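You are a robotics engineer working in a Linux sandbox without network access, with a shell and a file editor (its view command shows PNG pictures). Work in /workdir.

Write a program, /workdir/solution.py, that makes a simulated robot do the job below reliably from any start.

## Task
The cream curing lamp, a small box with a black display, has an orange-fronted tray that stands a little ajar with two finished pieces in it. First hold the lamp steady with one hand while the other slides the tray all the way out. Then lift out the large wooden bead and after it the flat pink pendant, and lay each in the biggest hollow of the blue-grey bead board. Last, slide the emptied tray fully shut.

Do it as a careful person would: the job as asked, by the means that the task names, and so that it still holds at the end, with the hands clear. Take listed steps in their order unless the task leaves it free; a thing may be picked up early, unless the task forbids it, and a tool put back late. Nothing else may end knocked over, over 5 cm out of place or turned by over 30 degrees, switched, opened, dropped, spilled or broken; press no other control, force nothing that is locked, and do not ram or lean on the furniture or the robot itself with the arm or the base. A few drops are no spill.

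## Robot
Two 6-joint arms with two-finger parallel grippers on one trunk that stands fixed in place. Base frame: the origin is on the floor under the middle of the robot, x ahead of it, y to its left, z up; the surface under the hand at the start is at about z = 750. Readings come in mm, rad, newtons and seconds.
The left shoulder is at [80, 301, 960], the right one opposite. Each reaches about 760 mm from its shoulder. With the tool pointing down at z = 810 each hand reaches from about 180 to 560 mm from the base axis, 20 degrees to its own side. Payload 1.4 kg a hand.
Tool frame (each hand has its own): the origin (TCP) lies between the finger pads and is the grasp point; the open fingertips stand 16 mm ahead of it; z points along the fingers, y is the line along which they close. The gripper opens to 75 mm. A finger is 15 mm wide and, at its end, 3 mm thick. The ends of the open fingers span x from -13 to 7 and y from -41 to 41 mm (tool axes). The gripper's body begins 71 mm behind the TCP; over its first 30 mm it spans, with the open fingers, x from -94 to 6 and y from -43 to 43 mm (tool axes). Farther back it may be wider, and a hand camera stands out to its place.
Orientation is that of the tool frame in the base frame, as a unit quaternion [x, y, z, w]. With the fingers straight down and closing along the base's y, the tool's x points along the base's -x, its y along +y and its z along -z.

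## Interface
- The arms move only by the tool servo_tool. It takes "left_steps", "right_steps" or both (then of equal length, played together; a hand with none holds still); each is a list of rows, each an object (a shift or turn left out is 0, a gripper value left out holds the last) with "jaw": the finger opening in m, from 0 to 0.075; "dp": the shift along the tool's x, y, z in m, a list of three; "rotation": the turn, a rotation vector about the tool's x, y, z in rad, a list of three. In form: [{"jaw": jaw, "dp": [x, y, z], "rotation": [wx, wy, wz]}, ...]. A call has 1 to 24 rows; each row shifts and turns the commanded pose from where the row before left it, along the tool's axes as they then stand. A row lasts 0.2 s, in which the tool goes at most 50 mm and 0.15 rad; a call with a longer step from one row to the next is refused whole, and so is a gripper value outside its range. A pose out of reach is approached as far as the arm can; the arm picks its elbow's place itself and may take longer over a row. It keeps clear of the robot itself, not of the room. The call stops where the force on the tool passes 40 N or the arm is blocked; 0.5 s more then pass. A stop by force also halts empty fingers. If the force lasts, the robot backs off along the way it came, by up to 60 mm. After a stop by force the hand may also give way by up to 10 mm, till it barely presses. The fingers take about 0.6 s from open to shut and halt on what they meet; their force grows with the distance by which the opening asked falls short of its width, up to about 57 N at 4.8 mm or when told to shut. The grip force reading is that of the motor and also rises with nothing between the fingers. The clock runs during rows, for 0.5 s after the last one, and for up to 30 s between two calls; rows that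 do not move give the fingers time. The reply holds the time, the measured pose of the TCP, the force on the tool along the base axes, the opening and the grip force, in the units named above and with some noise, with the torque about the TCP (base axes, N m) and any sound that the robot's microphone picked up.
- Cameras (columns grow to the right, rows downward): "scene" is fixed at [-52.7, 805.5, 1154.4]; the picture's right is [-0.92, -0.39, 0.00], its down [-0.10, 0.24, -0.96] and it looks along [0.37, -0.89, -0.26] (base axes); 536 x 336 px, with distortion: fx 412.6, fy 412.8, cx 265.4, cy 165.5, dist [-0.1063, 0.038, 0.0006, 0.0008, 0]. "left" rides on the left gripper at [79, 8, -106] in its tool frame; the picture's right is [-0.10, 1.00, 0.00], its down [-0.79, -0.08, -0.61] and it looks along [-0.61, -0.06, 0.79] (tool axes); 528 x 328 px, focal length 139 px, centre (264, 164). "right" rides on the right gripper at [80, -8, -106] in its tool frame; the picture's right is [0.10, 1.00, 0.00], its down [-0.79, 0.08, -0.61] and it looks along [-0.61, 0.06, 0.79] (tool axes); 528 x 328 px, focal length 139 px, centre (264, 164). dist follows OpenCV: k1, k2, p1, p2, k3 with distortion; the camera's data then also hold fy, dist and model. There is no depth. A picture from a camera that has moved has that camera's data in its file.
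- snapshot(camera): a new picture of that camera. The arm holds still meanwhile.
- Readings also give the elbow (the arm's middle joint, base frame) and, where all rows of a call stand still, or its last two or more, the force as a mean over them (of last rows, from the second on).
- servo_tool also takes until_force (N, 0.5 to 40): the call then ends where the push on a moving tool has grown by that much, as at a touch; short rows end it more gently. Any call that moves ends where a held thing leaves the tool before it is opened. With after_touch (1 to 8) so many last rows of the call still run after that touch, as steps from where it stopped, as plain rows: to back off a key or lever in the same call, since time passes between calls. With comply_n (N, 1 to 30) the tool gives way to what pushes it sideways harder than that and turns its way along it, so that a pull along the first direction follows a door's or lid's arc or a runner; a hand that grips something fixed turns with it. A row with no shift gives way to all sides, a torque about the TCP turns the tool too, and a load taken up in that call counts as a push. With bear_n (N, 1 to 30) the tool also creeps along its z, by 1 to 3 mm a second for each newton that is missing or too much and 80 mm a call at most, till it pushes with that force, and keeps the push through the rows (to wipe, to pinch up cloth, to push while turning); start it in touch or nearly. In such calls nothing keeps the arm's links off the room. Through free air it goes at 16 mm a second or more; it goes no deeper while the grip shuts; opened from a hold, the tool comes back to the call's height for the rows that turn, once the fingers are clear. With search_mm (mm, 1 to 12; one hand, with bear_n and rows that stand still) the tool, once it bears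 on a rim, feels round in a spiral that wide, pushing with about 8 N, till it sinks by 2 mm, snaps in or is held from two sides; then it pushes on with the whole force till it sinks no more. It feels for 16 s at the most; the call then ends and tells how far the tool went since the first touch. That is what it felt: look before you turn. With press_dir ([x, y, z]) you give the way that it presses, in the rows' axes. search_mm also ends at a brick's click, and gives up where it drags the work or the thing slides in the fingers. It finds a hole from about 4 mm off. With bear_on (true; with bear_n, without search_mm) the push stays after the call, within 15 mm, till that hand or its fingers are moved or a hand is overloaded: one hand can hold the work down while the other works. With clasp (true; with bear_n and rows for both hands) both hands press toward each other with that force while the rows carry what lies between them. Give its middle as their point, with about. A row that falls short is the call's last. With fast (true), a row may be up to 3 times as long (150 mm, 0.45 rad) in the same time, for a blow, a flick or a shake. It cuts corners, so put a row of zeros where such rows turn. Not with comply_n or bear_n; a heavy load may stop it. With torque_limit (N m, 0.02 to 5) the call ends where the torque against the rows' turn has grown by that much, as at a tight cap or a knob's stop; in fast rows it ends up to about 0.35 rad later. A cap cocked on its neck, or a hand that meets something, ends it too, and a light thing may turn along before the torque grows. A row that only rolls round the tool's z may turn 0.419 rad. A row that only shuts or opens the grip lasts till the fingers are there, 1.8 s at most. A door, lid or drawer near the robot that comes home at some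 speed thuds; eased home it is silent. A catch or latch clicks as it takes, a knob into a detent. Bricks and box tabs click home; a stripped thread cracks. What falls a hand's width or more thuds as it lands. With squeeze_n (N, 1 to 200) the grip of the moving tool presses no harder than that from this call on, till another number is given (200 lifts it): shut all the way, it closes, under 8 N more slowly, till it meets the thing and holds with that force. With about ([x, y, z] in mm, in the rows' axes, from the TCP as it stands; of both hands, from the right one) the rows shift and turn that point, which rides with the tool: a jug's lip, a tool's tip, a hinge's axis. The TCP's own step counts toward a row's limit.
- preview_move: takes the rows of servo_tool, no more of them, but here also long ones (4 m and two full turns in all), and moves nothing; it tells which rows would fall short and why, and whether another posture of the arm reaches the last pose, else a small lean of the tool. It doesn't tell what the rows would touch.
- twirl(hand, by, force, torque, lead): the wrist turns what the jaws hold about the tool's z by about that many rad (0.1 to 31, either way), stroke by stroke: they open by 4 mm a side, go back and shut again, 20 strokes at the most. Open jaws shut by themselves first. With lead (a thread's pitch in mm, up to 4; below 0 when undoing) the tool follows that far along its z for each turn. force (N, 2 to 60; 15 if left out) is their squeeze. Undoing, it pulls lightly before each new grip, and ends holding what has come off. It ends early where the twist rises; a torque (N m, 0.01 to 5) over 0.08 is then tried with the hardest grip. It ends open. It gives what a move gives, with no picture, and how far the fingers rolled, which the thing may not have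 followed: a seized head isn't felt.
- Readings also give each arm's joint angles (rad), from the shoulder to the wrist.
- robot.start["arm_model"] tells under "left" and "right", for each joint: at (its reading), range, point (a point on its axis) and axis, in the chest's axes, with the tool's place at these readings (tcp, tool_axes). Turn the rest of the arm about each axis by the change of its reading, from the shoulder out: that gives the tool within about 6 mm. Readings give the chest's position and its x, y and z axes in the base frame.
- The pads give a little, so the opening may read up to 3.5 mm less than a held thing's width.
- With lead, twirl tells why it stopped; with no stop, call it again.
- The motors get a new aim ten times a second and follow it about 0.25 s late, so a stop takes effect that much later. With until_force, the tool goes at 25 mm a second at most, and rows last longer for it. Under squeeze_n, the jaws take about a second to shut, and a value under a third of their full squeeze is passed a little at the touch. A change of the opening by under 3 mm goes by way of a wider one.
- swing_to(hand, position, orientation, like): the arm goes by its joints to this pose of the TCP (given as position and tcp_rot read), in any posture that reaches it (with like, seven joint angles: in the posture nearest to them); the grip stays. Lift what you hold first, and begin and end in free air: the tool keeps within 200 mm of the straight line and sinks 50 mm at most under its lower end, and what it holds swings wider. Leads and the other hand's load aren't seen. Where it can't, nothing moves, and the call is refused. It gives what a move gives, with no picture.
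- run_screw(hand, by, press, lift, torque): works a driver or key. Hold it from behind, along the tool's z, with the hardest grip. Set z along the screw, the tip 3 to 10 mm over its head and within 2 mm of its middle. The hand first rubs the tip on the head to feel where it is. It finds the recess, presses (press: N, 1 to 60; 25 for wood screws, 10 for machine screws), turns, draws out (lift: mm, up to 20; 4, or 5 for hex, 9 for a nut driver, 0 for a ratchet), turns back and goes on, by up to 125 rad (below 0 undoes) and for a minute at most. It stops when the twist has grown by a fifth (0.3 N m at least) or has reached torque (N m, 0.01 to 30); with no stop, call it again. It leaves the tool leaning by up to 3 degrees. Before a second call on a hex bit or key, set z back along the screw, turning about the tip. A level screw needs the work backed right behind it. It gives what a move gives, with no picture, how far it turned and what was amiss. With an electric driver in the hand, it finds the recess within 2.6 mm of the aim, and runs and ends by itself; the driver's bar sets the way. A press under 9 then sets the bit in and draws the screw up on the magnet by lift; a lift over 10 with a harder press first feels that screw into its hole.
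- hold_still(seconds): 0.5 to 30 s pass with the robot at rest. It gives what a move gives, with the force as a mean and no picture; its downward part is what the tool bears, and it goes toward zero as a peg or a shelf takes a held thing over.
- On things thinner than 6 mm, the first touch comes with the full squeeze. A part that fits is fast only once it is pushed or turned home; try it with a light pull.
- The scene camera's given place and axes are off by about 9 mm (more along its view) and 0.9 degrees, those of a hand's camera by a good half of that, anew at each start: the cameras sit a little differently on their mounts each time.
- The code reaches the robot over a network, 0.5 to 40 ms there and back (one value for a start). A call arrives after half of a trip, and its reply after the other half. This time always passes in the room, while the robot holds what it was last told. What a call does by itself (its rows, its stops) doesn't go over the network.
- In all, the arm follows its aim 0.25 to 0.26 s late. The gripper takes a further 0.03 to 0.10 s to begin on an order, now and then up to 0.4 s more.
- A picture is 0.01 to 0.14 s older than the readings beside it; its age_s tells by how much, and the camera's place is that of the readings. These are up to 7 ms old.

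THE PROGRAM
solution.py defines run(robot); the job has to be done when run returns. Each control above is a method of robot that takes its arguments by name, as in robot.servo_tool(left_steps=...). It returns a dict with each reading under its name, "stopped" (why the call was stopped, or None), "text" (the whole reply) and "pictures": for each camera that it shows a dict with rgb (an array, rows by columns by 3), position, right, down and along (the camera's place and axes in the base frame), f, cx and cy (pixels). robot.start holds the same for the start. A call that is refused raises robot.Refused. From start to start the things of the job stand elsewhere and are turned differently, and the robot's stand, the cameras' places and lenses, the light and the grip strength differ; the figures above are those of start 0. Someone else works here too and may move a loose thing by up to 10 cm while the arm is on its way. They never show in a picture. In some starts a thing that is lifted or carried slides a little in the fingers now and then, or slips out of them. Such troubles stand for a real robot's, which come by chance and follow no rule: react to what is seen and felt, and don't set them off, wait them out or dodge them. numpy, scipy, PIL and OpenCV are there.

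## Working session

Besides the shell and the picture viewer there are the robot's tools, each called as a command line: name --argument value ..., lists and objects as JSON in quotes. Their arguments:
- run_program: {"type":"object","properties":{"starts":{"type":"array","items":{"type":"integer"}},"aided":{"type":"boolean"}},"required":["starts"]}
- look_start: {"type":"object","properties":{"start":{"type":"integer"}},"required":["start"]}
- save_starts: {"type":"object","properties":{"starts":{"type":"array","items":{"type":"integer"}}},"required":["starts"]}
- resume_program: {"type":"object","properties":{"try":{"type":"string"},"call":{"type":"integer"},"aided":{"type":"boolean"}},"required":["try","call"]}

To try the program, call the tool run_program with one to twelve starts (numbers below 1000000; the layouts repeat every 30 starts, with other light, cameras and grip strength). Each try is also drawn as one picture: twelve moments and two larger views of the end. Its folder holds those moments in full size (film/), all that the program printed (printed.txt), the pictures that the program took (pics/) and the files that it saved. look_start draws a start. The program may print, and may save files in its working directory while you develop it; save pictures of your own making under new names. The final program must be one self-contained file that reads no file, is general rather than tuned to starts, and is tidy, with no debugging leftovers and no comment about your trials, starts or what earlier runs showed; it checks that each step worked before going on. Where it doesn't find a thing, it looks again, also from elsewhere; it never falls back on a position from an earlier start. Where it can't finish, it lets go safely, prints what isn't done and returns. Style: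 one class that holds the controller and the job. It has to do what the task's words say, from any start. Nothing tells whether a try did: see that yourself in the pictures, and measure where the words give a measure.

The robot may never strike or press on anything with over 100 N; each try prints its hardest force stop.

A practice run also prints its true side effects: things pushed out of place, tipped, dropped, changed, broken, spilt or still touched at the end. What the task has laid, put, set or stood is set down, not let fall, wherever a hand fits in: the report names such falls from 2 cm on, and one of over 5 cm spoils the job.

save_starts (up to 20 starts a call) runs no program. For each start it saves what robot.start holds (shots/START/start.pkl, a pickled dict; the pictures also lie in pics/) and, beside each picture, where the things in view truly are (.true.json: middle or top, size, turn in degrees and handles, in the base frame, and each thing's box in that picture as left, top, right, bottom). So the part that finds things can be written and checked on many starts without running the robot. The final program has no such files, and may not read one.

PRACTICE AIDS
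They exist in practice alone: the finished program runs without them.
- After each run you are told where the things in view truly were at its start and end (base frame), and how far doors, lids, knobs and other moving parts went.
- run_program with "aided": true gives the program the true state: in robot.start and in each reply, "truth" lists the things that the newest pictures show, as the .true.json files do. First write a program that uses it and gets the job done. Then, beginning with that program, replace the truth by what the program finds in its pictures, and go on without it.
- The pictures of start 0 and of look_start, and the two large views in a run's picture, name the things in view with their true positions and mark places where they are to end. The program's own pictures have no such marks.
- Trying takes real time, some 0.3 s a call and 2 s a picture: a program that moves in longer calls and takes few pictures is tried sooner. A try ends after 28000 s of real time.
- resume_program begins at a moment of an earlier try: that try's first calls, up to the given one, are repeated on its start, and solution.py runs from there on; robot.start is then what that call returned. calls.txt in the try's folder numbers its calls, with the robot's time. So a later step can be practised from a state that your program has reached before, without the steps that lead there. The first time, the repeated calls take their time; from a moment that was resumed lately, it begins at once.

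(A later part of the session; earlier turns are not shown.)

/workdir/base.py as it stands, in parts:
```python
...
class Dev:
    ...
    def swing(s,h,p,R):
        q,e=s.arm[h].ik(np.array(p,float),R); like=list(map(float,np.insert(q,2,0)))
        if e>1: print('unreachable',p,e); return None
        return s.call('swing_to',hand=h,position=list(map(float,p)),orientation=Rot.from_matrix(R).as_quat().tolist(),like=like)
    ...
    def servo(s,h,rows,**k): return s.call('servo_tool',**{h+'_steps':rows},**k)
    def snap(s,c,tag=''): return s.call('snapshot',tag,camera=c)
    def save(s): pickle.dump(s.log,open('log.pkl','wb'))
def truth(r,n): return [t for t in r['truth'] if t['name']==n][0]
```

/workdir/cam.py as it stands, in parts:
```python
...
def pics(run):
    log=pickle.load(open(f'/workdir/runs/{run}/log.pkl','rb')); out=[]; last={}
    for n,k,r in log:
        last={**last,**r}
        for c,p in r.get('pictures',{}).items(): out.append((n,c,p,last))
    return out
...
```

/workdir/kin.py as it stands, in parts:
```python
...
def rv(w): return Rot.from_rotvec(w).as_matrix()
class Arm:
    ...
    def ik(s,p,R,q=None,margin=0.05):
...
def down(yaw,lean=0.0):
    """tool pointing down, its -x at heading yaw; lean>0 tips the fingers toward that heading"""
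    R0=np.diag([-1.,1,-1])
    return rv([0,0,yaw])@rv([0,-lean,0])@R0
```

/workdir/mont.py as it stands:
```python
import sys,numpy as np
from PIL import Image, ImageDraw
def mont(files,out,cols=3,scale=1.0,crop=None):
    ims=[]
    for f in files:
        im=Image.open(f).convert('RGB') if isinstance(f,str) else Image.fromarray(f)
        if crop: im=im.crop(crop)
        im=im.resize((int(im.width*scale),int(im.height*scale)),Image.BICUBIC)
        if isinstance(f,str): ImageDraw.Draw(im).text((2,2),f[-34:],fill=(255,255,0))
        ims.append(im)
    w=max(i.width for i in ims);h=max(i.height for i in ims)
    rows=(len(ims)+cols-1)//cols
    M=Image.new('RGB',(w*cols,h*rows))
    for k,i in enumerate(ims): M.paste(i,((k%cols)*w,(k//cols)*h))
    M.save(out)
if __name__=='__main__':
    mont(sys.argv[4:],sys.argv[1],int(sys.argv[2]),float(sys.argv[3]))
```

run_program --starts '[27]' --aided true

```text
start 27: the program ran to its end; ended at 48 s after 75 calls; force stops 0; side effects: uv lamp plug tipped; picture: runs/005_start27/film.png
truly, at the start (base frame, mm): uv resin lamp middle [322.0, -11.0, 790.0], turned 153.0 degrees; uv lamp tray middle [341.0, 27.0, 768.0], slid to 20.0 (shut 0.0, open 95.0); large wooden bead middle [361.0, 17.0, 771.0], turned 153.0 degrees; near bead board big well top [274.0, -395.0, 754.0], turned -180.0 degrees; resin pendant middle [325.0, 29.0, 766.0], turned 153.0 degrees; uv lamp start key middle [300.0, 34.0, 829.0], slid to -0.0 (shut 0.0, open 2.0); uv resin lamp plug middle [281.0, -137.0, 771.0], turned -134.0 degrees; white triangle scoop middle [368.0, -307.0, 770.0], turned 26.0 degrees; uv resin lamp cord middle [303.0, -133.0, 770.0]; near bead board middle [274.0, -350.0, 757.0], turned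 -180.0 degrees; clear elastic spool middle [175.0, -332.0, 770.0], turned 180.0 degrees; metal bangle middle [555.0, -117.0, 753.0], turned -135.0 degrees; cleaner start key middle [660.0, -224.0, 801.0], slid to -0.0 (shut 0.0, open 2.0); pouch drawstring middle [211.0, -540.0, 753.0]; long steel tweezers middle [530.0, -531.0, 780.0], turned 2.0 degrees; resin pendant middle [613.0, -41.0, 752.0], turned -105.0 degrees
truly, at the end (base frame, mm): uv resin lamp middle [322.0, -10.0, 790.0], turned 152.0 degrees; uv lamp tray middle [376.0, 93.0, 768.0], slid to 95.0 (shut 0.0, open 95.0); large wooden bead middle [396.0, 83.0, 771.0], turned 152.0 degrees; near bead board big well top [274.0, -395.0, 754.0], turned -180.0 degrees; resin pendant middle [360.0, 95.0, 766.0], turned 152.0 degrees; uv lamp start key middle [300.0, 35.0, 829.0], slid to -0.0 (shut 0.0, open 2.0); uv resin lamp plug middle [281.0, -99.0, 774.0], turned 138.0 degrees; white triangle scoop middle [368.0, -307.0, 770.0], turned 26.0 degrees; uv resin lamp cord middle [303.0, -135.0, 763.0]; near bead board middle [274.0, -350.0, 757.0], turned -180.0 degrees; metal bangle middle [555.0, -117.0, 753.0], turned -135.0 degrees; resin pendant middle [613.0, -41.0, 752.0], turned -105.0 degrees; resin pendant middle [645.0, -24.0, 752.0], turned -130.0 degrees; cleaner start key middle [660.0, -224.0, 801.0], slid to -0.0 (shut 0.0, open 2.0); long steel tweezers middle [530.0, -531.0, 780.0], turned 2.0 degrees; hair claw jaw middle [142.0, -532.0, 767.0], turned to -0.0 degrees (shut 0.0, open 38.0)
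truly, parts that move: uv lamp tray slides from 0 (shut) to 95 (open) mm: 20 at the start, 20 to 95 on the way, 95 at the end; uv lamp start key slides from 0 (shut) to 2 (open) mm: -0 at the start, -0 to -0 on the way, -0 at the end; cleaner start key slides from 0 (shut) to 2 (open) mm: -0 at the start, -0 to -0 on the way, -0 at the end; cleaner lid turns from 0 (shut) to 102 (open) degrees: -0 at the start, -0 to -0 on the way, -0 at the end; hair claw jaw turns from 0 (shut) to 38 (open) degrees: -0 at the start, -0 to -0 on the way, -0 at the end
1.3 right [307.  -40.8 848.3] z [ 0.162  0.316 -0.935] F [0.0, -1.8, 13.3] T [-0.19, 0.09, -0.01] w 0.0 45.0 None
    uv resin lamp [322.0, -11.0, 790.0] 153.0 None
    uv lamp tray [376.0, 93.0, 768.0] None 95.0
pull10 t 32.3 left [399.8 145.2 803.1] z [-0.022 -0.015 -1.   ] F [0.7, -4.5, -1.1] T [0.12, 0.02, 0.05] w 30.2 1.1 None
 t 32.3 right [307.  -40.8 848.3] z [ 0.162  0.316 -0.935] F [0.2, 0.0, 13.1] T [-0.18, 0.08, 0.0] w 0.0 45.3 None
    uv resin lamp [322.0, -11.0, 790.0] 153.0 None
    uv lamp tray [376.0, 93.0, 768.0] None 95.0
pull10 t 33.2 left [399.8 145.7 802.8] z [-0.033 -0.042 -0.999] F [-3.0, -4.6, -0.5] T [0.14, 0.0, 0.1] w 30.5 2.3 None
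 t 33.2 right [307.  -40.7 848.3] z [ 0.162  0.316 -0.935] F [-0.5, -0.7, 12.5] T [-0.19, 0.05, 0.0] w 0.0 45.1 None
    uv resin lamp [322.0, -11.0, 790.0] 153.0 None
    uv lamp tray [376.0, 93.0, 768.0] None 95.0
mv [394. 135. 803.] t 34.0 left [399.7 144.6 803.5] z [-0.003  0.005 -1.   ] F [3.0, -2.6, 0.4] T [-0.14, 0.04, -0.02] w 30.2 1.3 None
mv [394. 135. 863.] t 35.4 left [394.4 143.3 856.2] z [ 0.011  0.045 -0.999] F [0.6, -0.2, -2.0] T [-0.1, -0.01, -0.01] w 30.0 0.0 None
    uv resin lamp [322.0, -10.0, 790.0] 153.0 None
    uv lamp tray [376.0, 94.0, 768.0] None 95.0
mv [307. -41. 898.] t 36.5 right [305.5 -43.2 874.3] z [ 0.149  0.3   -0.942] F [0.1, -0.1, -3.5] T [0.09, -0.04, 0.01] w 0.0 44.8 None
swing [ 330 -250  940] t 37.7 right [ 328.  -250.2  934.7] z [-0.02  -0.004 -1.   ] F [0.7, 0.0, -1.6] T [-0.02, -0.09, 0.01] w 0.0 45.3 None
swing [374.  91. 860.] t 39.6 left [375.6  92.3 863.6] z [ 0.012 -0.001 -1.   ] F [-3.3, 2.9, 0.5] T [0.02, -0.06, -0.05] w 74.9 0.1 None
swing [374.  91. 860.] t 41.0 left [374.7  91.8 856.7] z [ 0.11   0.23  -0.967] F [-0.3, 0.1, -0.5] T [0.01, -0.03, -0.06] w 74.9 0.3 None
swing [374.  91. 860.] t 42.8 left [374.8  93.2 856.6] z [-0.123 -0.22  -0.968] F [0.7, -0.6, -1.1] T [0.06, -0.03, 0.02] w 74.9 0.1 None
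swing [374.  91. 860.] t 43.6 left [374.7  93.  856.7] z [-0.123 -0.22  -0.968] F [2.4, -1.7, -0.6] T [0.06, -0.02, 0.02] w 74.9 0.1 None
swing [374.  91. 860.] t 45.4 left [373.3  91.5 860.7] z [ 0.115  0.222 -0.968] F [-3.5, 2.6, -1.6] T [-0.04, -0.01, -0.04] w 74.9 0.0 None
swing [437.  60. 860.] t 46.7 left [435.9  58.9 863.7] z [ 0.008 -0.002 -1.   ] F [-10.6, 5.9, -1.4] T [0.02, -0.04, 0.06] w 74.9 0.1 None
swing [345.  34. 870.] t 47.9 left [345.   33.2 865.9] z [-0.004  0.007 -1.   ] F [4.7, -4.8, 0.1] T [0.05, 0.01, 0.06] w 74.9 0.0 None
```

View /workdir/runs/005_start27/film.png

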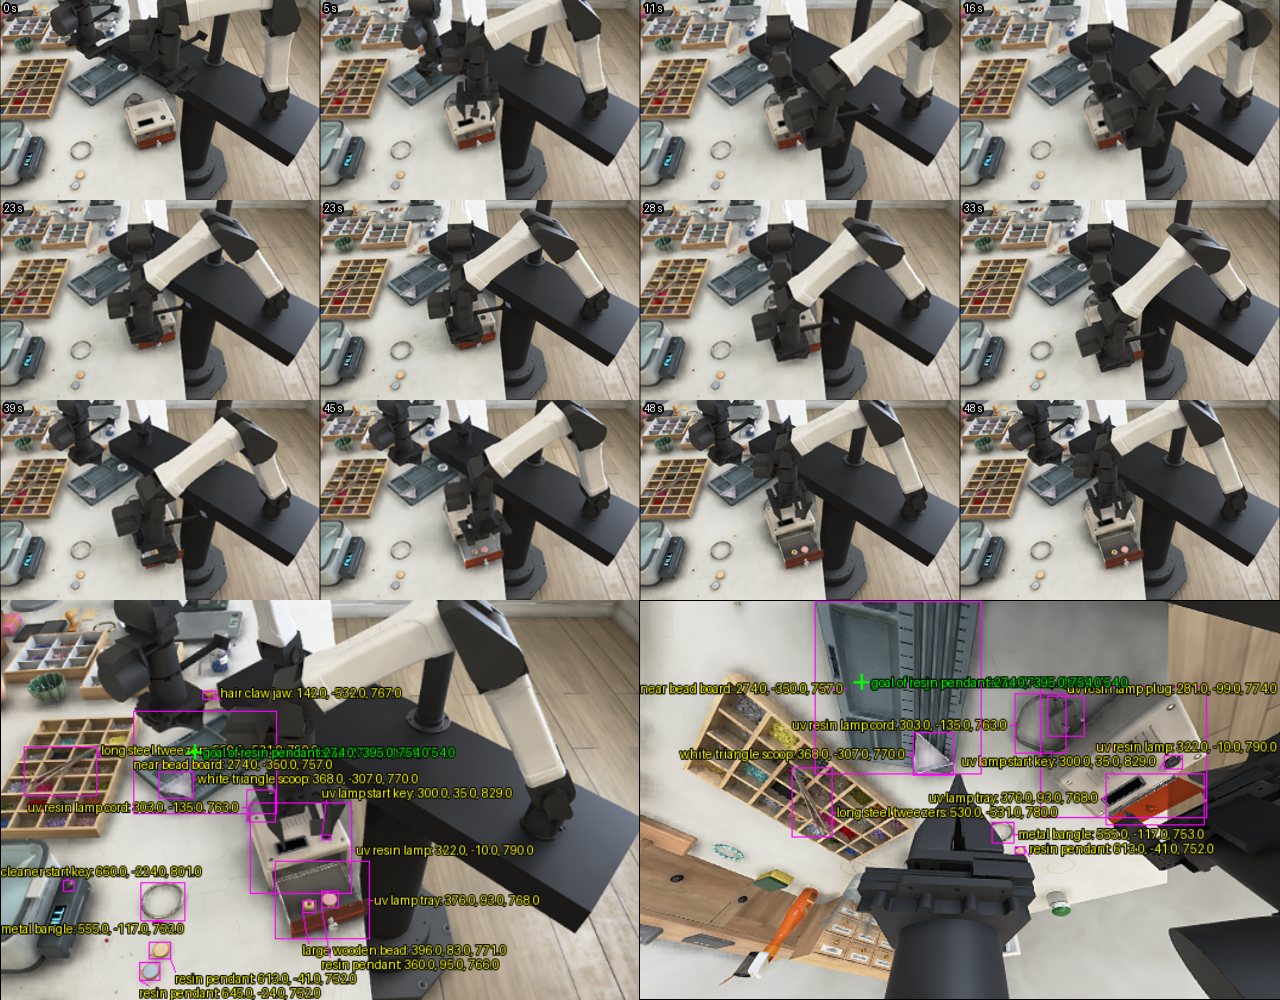

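```bash
cd /workdir; head -62 runs/005_start27/printed.txt | cut -c1-170; python3 - <<'E'
from cam import *
for n,c,p,r in pics('005_start27'):
    print(r['time_s'],c,[(t['centre'],t['yaw'],t['tilt']) for t in r['truth'] if 'plug' in t['name']])
E
```

```text
swing [ 330 -140  940] t 1.2 right [ 331.5 -141.4  938.8] z [-0.     0.416 -0.909] F [2.4, 1.5, -1.0] T [-0.04, -0.04, -0.01] w 74.9 0.0 None
swing [350  60 900] t 2.1 left [346.5  60.3 899.5] z [-0.006  0.004 -1.   ] F [-4.6, 3.5, -2.5] T [0.03, 0.06, 0.09] w 74.9 0.0 None
swing [350  60 900] t 3.1 left [350.2  61.3 902. ] z [ 0.005 -0.004 -1.   ] F [-3.2, 2.7, 0.6] T [-0.02, 0.02, 0.05] w 74.9 0.2 None
swing [350  60 900] t 4.2 left [351.   61.  897.3] z [-0.007  0.004 -1.   ] F [4.4, -4.8, 0.2] T [0.03, 0.01, 0.09] w 74.9 0.1 None
swing [350  60 900] t 5.2 left [350.5  60.4 897.1] z [-0.009  0.007 -1.   ] F [-1.4, 2.0, -1.7] T [-0.03, -0.06, 0.06] w 74.9 0.0 None
swing [350  60 900] t 7.6 left [348.3  59.6 901.7] z [ 0.004 -0.007 -1.   ] F [-4.0, 4.0, -1.4] T [-0.02, -0.03, -0.02] w 0.0 45.0 None
swing [350 200 900] t 8.6 left [351.1 199.6 898.6] z [-0.003  0.003 -1.   ] F [7.3, -1.8, 0.6] T [0.12, 0.0, -0.08] w 0.0 45.4 None
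swing [306. -42. 870.] t 11.0 right [308.1 -40.6 875.2] z [ 0.163  0.317 -0.934] F [1.7, 0.2, 2.1] T [-0.05, 0.05, 0.03] w 0.0 45.2 None
down5 t 11.7 right [306.5 -40.8 869. ] z [ 0.158  0.314 -0.936] F [-1.1, -0.8, 2.0] T [-0.04, 0.08, 0.01] w 0.0 45.4 None
down5 t 12.5 right [306.8 -40.8 864.3] z [ 0.158  0.314 -0.936] F [0.1, -0.2, 1.2] T [-0.02, 0.05, -0.01] w 0.0 45.2 None
down5 t 13.2 right [306.7 -40.6 859.9] z [ 0.158  0.314 -0.936] F [-0.5, -2.6, 1.8] T [-0.06, 0.08, 0.01] w 0.0 44.9 None
down5 t 13.9 right [307.6 -40.6 854.5] z [ 0.158  0.314 -0.936] F [-0.4, 0.1, 1.4] T [-0.05, 0.05, 0.01] w 0.0 45.1 None
down5 t 14.7 right [307.  -40.8 849.3] z [ 0.158  0.314 -0.936] F [0.0, -0.1, 2.7] T [-0.07, 0.05, 0.0] w 0.0 45.3 None
down5 t 15.4 right [307.1 -40.9 849. ] z [ 0.161  0.313 -0.936] F [0.4, -0.2, 5.8] T [-0.09, 0.05, 0.0] w 0.0 45.7 None
down5 t 16.1 right [306.8 -40.7 848.7] z [ 0.158  0.314 -0.936] F [0.9, 0.1, 10.1] T [-0.11, 0.09, 0.02] w 0.0 44.7 None
down5 t 16.9 right [306.9 -40.8 848.3] z [ 0.159  0.312 -0.936] F [0.2, 0.4, 13.7] T [-0.2, 0.1, 0.04] w 0.0 45.8 None
swing [361.  65. 865.] t 18.8 left [359.2  66.2 867.2] z [ 0.003 -0.003 -1.   ] F [-6.7, 4.4, -0.8] T [-0.03, 0.0, -0.06] w 30.0 0.0 None
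mv [361.  65. 865.] t 19.6 left [360.9  63.8 865.4] z [ 0.003 -0.005 -1.   ] F [-4.6, 2.9, -0.9] T [-0.03, -0.01, -0.02] w 30.0 0.1 None
mv [361.  65. 845.] t 20.5 left [361.9  62.8 848.5] z [-0.    -0.002 -1.   ] F [1.0, -0.4, 1.7] T [0.01, 0.03, 0.01] w 30.0 0.1 None
mv [361.  65. 811.] t 22.7 left [362.1  65.5 813.1] z [ 0.007  0.002 -1.   ] F [-0.6, 0.2, 2.4] T [-0.03, 0.09, 0.0] w 30.0 0.1 None
    uv resin lamp [322.0, -11.0, 790.0] 153.0 None
    uv lamp tray [341.0, 27.0, 768.0] None 20.0
pull10 t 23.7 left [365.   72.6 810.6] z [ 0.003  0.003 -1.   ] F [0.7, -2.1, 2.2] T [0.03, 0.02, 0.03] w 30.0 0.1 None
 t 23.7 right [307.  -40.8 848.3] z [ 0.16   0.315 -0.936] F [-0.5, -0.5, 12.6] T [-0.2, 0.12, 0.01] w 0.0 45.1 None
    uv resin lamp [322.0, -11.0, 790.0] 153.0 None
    uv lamp tray [341.0, 27.0, 768.0] None 20.0
pull10 t 24.6 left [369.2  80.7 808.8] z [ 0.001  0.004 -1.   ] F [-0.3, -0.6, 1.3] T [0.08, 0.03, 0.05] w 30.0 0.2 None
 t 24.6 right [307.  -40.8 848.3] z [ 0.16   0.315 -0.936] F [0.8, 0.0, 13.1] T [-0.25, 0.14, -0.01] w 0.0 45.3 None
pull10 t 25.6 left [373.3  90.3 807.3] z [-0.003  0.005 -1.   ] F [1.4, -2.0, -0.6] T [0.02, -0.02, 0.06] w 30.0 0.3 None
 t 25.6 right [306.9 -40.8 848.3] z [ 0.16   0.315 -0.936] F [0.3, -1.1, 13.3] T [-0.22, 0.1, 0.02] w 0.0 45.1 None
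    uv resin lamp [322.0, -11.0, 790.0] 153.0 None
    uv lamp tray [348.0, 40.0, 768.0] None 35.2
pull10 t 26.5 left [377.9  99.1 806.2] z [-0.004  0.007 -1.   ] F [0.7, -0.7, 0.3] T [0.02, 0.04, 0.05] w 30.0 0.1 None
 t 26.5 right [307.  -40.8 848.3] z [ 0.16   0.315 -0.936] F [0.4, -0.5, 13.1] T [-0.21, 0.06, 0.04] w 0.0 45.0 None
pull10 t 27.5 left [381.8 108.1 805. ] z [-0.008  0.008 -1.   ] F [1.8, -3.0, 0.3] T [0.05, -0.01, 0.02] w 30.0 0.3 None
 t 27.5 right [307.  -40.8 848.3] z [ 0.16   0.315 -0.936] F [-0.5, -0.9, 12.1] T [-0.17, 0.1, 0.03] w 0.0 45.2 None
    uv resin lamp [322.0, -11.0, 790.0] 153.0 None
    uv lamp tray [357.0, 58.0, 768.0] None 55.1
pull10 t 28.4 left [386.  117.4 804. ] z [-0.01   0.009 -1.   ] F [1.9, -2.0, -0.1] T [0.04, 0.05, 0.05] w 30.0 0.8 None
 t 28.4 right [307.  -40.8 848.3] z [ 0.16   0.315 -0.936] F [0.3, -0.8, 13.9] T [-0.23, 0.11, -0.01] w 0.0 45.6 None
pull10 t 29.4 left [390.3 126.6 803.5] z [-0.01   0.009 -1.   ] F [2.9, -2.0, -0.7] T [0.04, 0.01, 0.06] w 30.0 0.0 None
 t 29.4 right [307.  -40.8 848.3] z [ 0.162  0.316 -0.935] F [-0.4, -0.1, 12.7] T [-0.18, 0.1, 0.05] w 0.0 45.1 None
    uv resin lamp [322.0, -11.0, 790.0] 153.0 None
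    uv lamp tray [367.0, 76.0, 768.0] None 75.5
pull10 t 30.4 left [395.  135.3 803.2] z [-0.01   0.009 -1.   ] F [1.1, -2.4, 0.2] T [0.04, 0.01, 0.06] w 30.0 0.2 None
 t 30.4 right [307.  -40.8 848.3] z [ 0.162  0.316 -0.935] F [-0.4, 0.1, 13.3] T [-0.22, 0.09, 0.01] w 0.0 45.3 None
    uv resin lamp [322.0, -11.0, 790.0] 153.0 None
    uv lamp tray [371.0, 85.0, 768.0] None 85.4
pull10 t 31.3 left [399.  143.9 803.3] z [-0.012  0.009 -1.   ] F [2.0, -2.1, -0.9] T [0.04, 0.01, 0.05] w 30.0 0.7 None
 t 31.3 right [307.  -40.8 848.3] z [ 0.162  0.316 -0.935] F [0.0, -1.8, 13.3] T [-0.19, 0.09, -0.01] w 0.0 45.0 None
    uv resin lamp [322.0, -11.0, 790.0] 153.0 None
    uv lamp tray [376.0, 93.0, 768.0] None 95.0
pull10 t 32.3 left [399.8 145.2 803.1] z [-0.022 -0.015 -1.   ] F [0.7, -4.5, -1.1] T [0.12, 0.02, 0.05] w 30.2 1.1 None
 t 32.3 right [307.  -40.8 848.3] z [ 0.162  0.316 -0.935] F [0.2, 0.0, 13.1] T [-0.18, 0.08, 0.0] w 0.0 45.3 None
    uv resin lamp [322.0, -11.0, 790.0] 153.0 None
    uv lamp tray [376.0, 93.0, 768.0] None 95.0
pull10 t 33.2 left [399.8 145.7 802.8] z [-0.033 -0.042 -0.999] F [-3.0, -4.6, -0.5] T [0.14, 0.0, 0.1] w 30.5 2.3 None
 t 33.2 right [307.  -40.7 848.3] z [ 0.162  0.316 -0.935] F [-0.5, -0.7, 12.5] T [-0.19, 0.05, 0.0] w 0.0 45.1 None
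    uv resin lamp [322.0, -11.0, 790.0] 153.0 None
    uv lamp tray [376.0, 93.0, 768.0] None 95.0
mv [394. 135. 803.] t 34.0 left [399.7 144.6 803.5] z [-0.003  0.005 -1.   ] F [3.0, -2.6, 0.4] T [-0.14, 0.04, -0.02] w 30.2 1.3 None
mv [394. 135. 863.] t 35.4 left [394.4 143.3 856.2] z [ 0.011  0.045 -0.999] F [0.6, -0.2, -2.0] T [-0.1, -0.01, -0.01] w 30.0 0.0 None
0.0 scene [([281.0, -137.0, 771.0], -134.0, 1)]
0.0 right [([281.0, -137.0, 771.0], -134.0, 1)]
0.0 left [([281.0, -137.0, 771.0], -134.0, 1)]
2.1 right [([281.0, -137.0, 771.0], -134.0, 1)]
3.1 right [([281.0, -137.0, 771.0], -134.0, 1)]
4.2 right [([281.0, -137.0, 771.0], -134.0, 1)]
5.2 right [([281.0, -137.0, 771.0], -134.0, 1)]
6.5 right [([281.0, -137.0, 771.0], -134.0, 1)]
7.6 right [([281.0, -137.0, 771.0], -134.0, 1)]
11.0 right [([281.0, -137.0, 771.0], -134.0, 1)]
16.9 right [([281.0, -137.0, 771.0], -134.0, 1)]
18.8 left [([281.0, -137.0, 771.0], -134.0, 1)]
19.6 left [([281.0, -137.0, 771.0], -134.0, 1)]
20.5 left [([281.0, -137.0, 771.0], -134.0, 1)]
22.7 left [([281.0, -137.0, 771.0], -134.0, 1)]
22.7 scene [([281.0, -137.0, 771.0], -134.0, 1)]
23.7 left [([281.0, -137.0, 771.0], -134.0, 1)]
25.6 left [([281.0, -137.0, 771.0], -134.0, 1)]
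27.5 left [([281.0, -137.0, 771.0], -134.0, 1)]
29.4 left [([281.0, -137.0, 771.0], -134.0, 1)]
30.4 left [([281.0, -137.0, 771.0], -134.0, 1)]
31.3 left [([281.0, -137.0, 771.0], -134.0, 1)]
32.3 left [([281.0, -137.0, 771.0], -134.0, 1)]
33.2 left [([281.0, -137.0, 771.0], -134.0, 1)]
33.2 scene [([281.0, -137.0, 771.0], -134.0, 1)]
35.4 left [([281.0, -100.0, 774.0], 138.0, 173)]
39.6 left [([281.0, -99.0, 774.0], 138.0, 173)]
41.0 left [([281.0, -99.0, 774.0], 138.0, 173)]
42.8 left [([281.0, -99.0, 774.0], 138.0, 173)]
46.7 left [([281.0, -99.0, 774.0], 138.0, 173)]
47.9 left [([281.0, -99.0, 774.0], 138.0, 173)]
47.9 scene [([281.0, -99.0, 774.0], 138.0, 173)]
```

```bash
cd /workdir; python3 - <<'E'
from cam import *
from mont import mont
P=pics('005_start27')
mont([(255*(p['rgb']/255.)**0.6).astype(np.uint8) for n,c,p,r in P[3:9]],'/tmp/m1.png',3)
mont([P[i][2]['rgb'] for i in (10,11,13,14,17,23,25,26,27,28,29,30)],'/tmp/m.png',3)
E
```

```text
(no output)
```

View /tmp/m1.png

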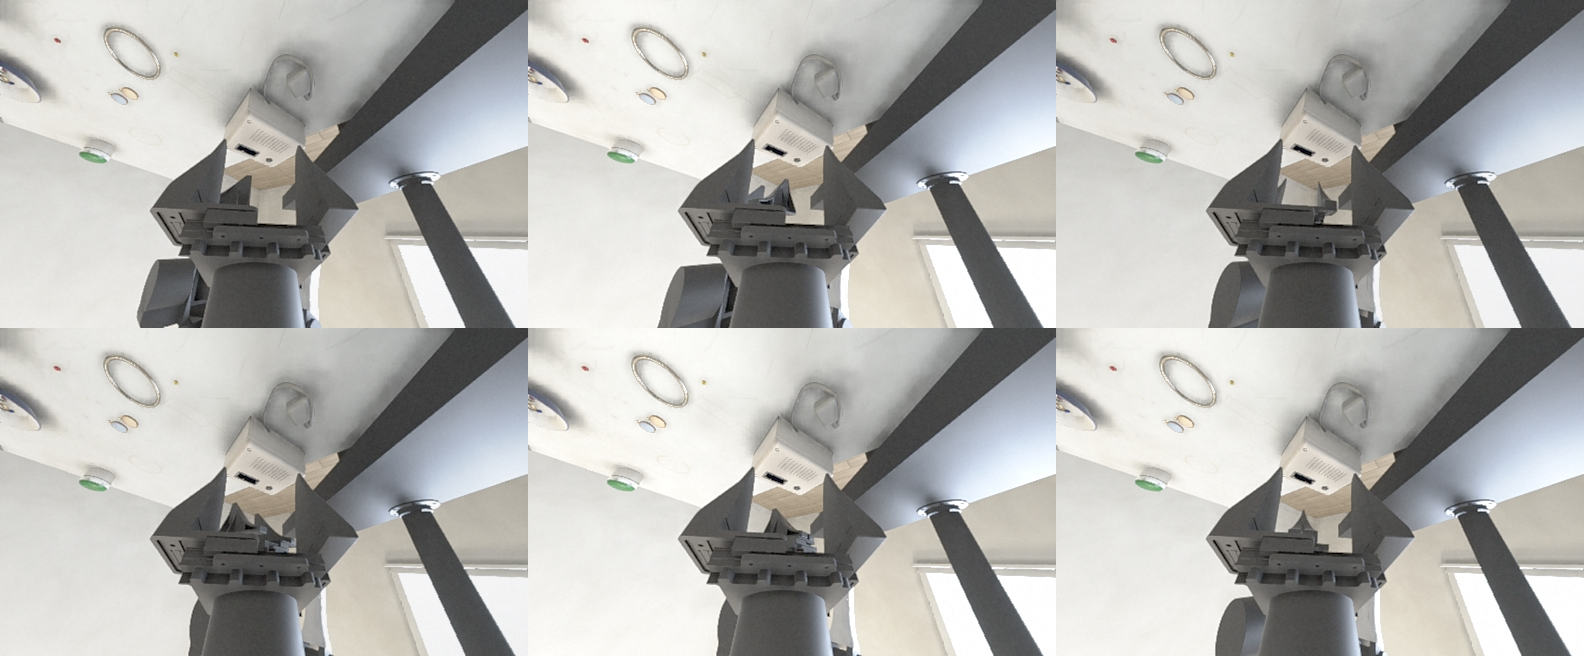

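View /tmp/m.png

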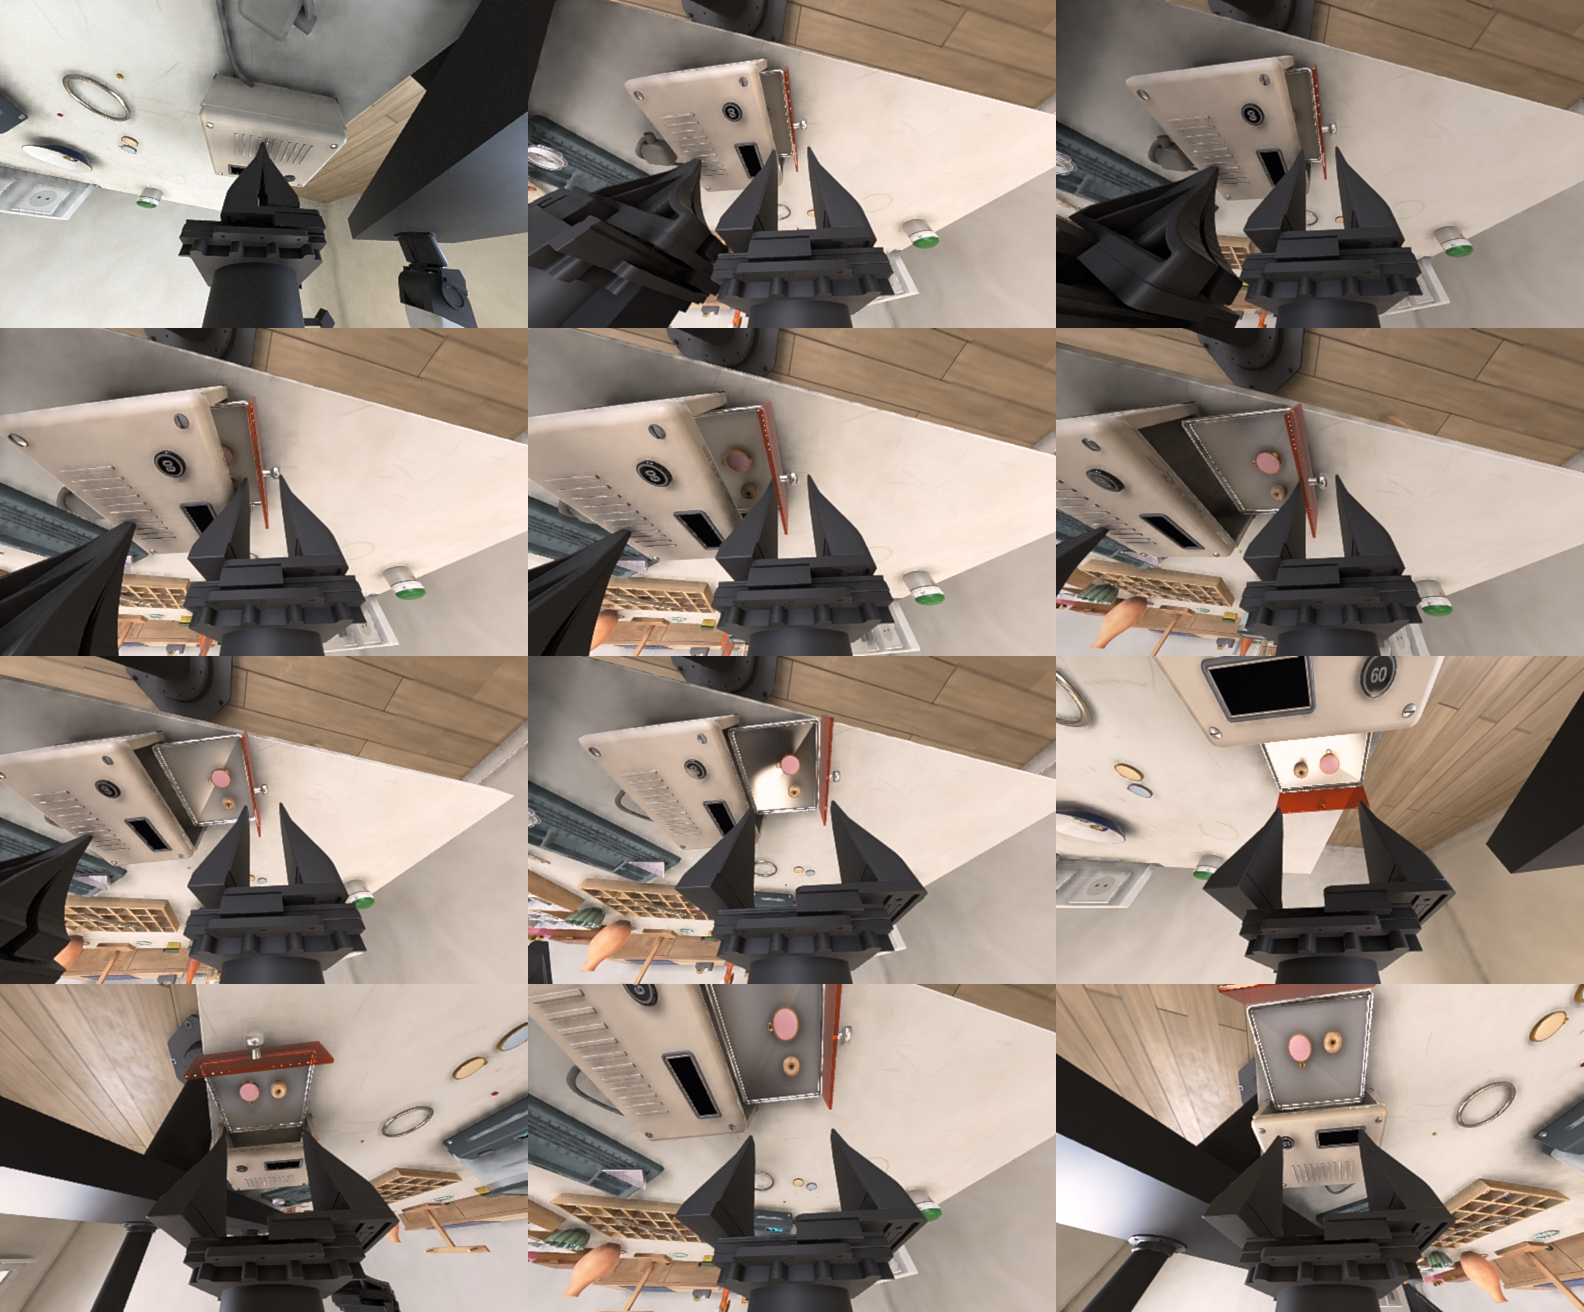

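```bash
cd /workdir; cat > e3.py <<'E'
def run(robot):
    D=Dev(robot)
    try: go(D)
    finally: D.save()
def sw(D,h,p,R,snap=True):
    try:
        r=D.swing(h,p,R)
        if r and snap: D.snap(h)
        return r
    except D.r.Refused as e: pass
def go(D):
    st=D.r.start; rng=np.random.default_rng(int(st['left_position'][0]*10))
    L=truth(st,'uv resin lamp'); c=np.array(L['centre'],float); c[2]=829; y=np.radians(L['yaw']); RL=rv([0,0,y])
    w=np.array(truth(st,'near bead board big well')['top'],float)
    park={'left':[260,330,980],'right':[260,-330,980]}
    for h in park: sw(D,h,park[h],down(0),False)
    for h,tg,n in [('left',c+RL@[0,-25,0],7),('right',c+RL@[0,-25,0],5),('right',w,5)]:
        k=0
        for i in range(300):
            yaw=rng.uniform(-np.pi,np.pi); lean=np.radians(rng.uniform(-5,25)); R=down(yaw,lean)
            hd=np.array([np.cos(yaw),np.sin(yaw),0]); z=rng.uniform(875,930)
            cam=R@[79,0,-106]; H=z+cam[2]-tg[2]
            p=tg-hd*H*np.tan(lean+np.radians(rng.uniform(8,22)))-cam; p[2]=z
            if p[0]<230 or (p+cam)[0]<180 or D.arm[h].ik(p,R,margin=0.1)[1]>1: continue
            if sw(D,h,p,R): k+=1
            if k>=n: break
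        print(h,k)
        if h=='left' or tg is w:
            for j in (0.04,0.0): D.servo(h,[{'jaw':j}]*3); D.snap(h)
            D.servo(h,[{'jaw':0.075}])
        if h=='left': sw(D,h,park[h],down(0),False)
    D.snap('scene')
E
cat kin.py base.py e3.py > solution.py
```

```text
(no output)
```

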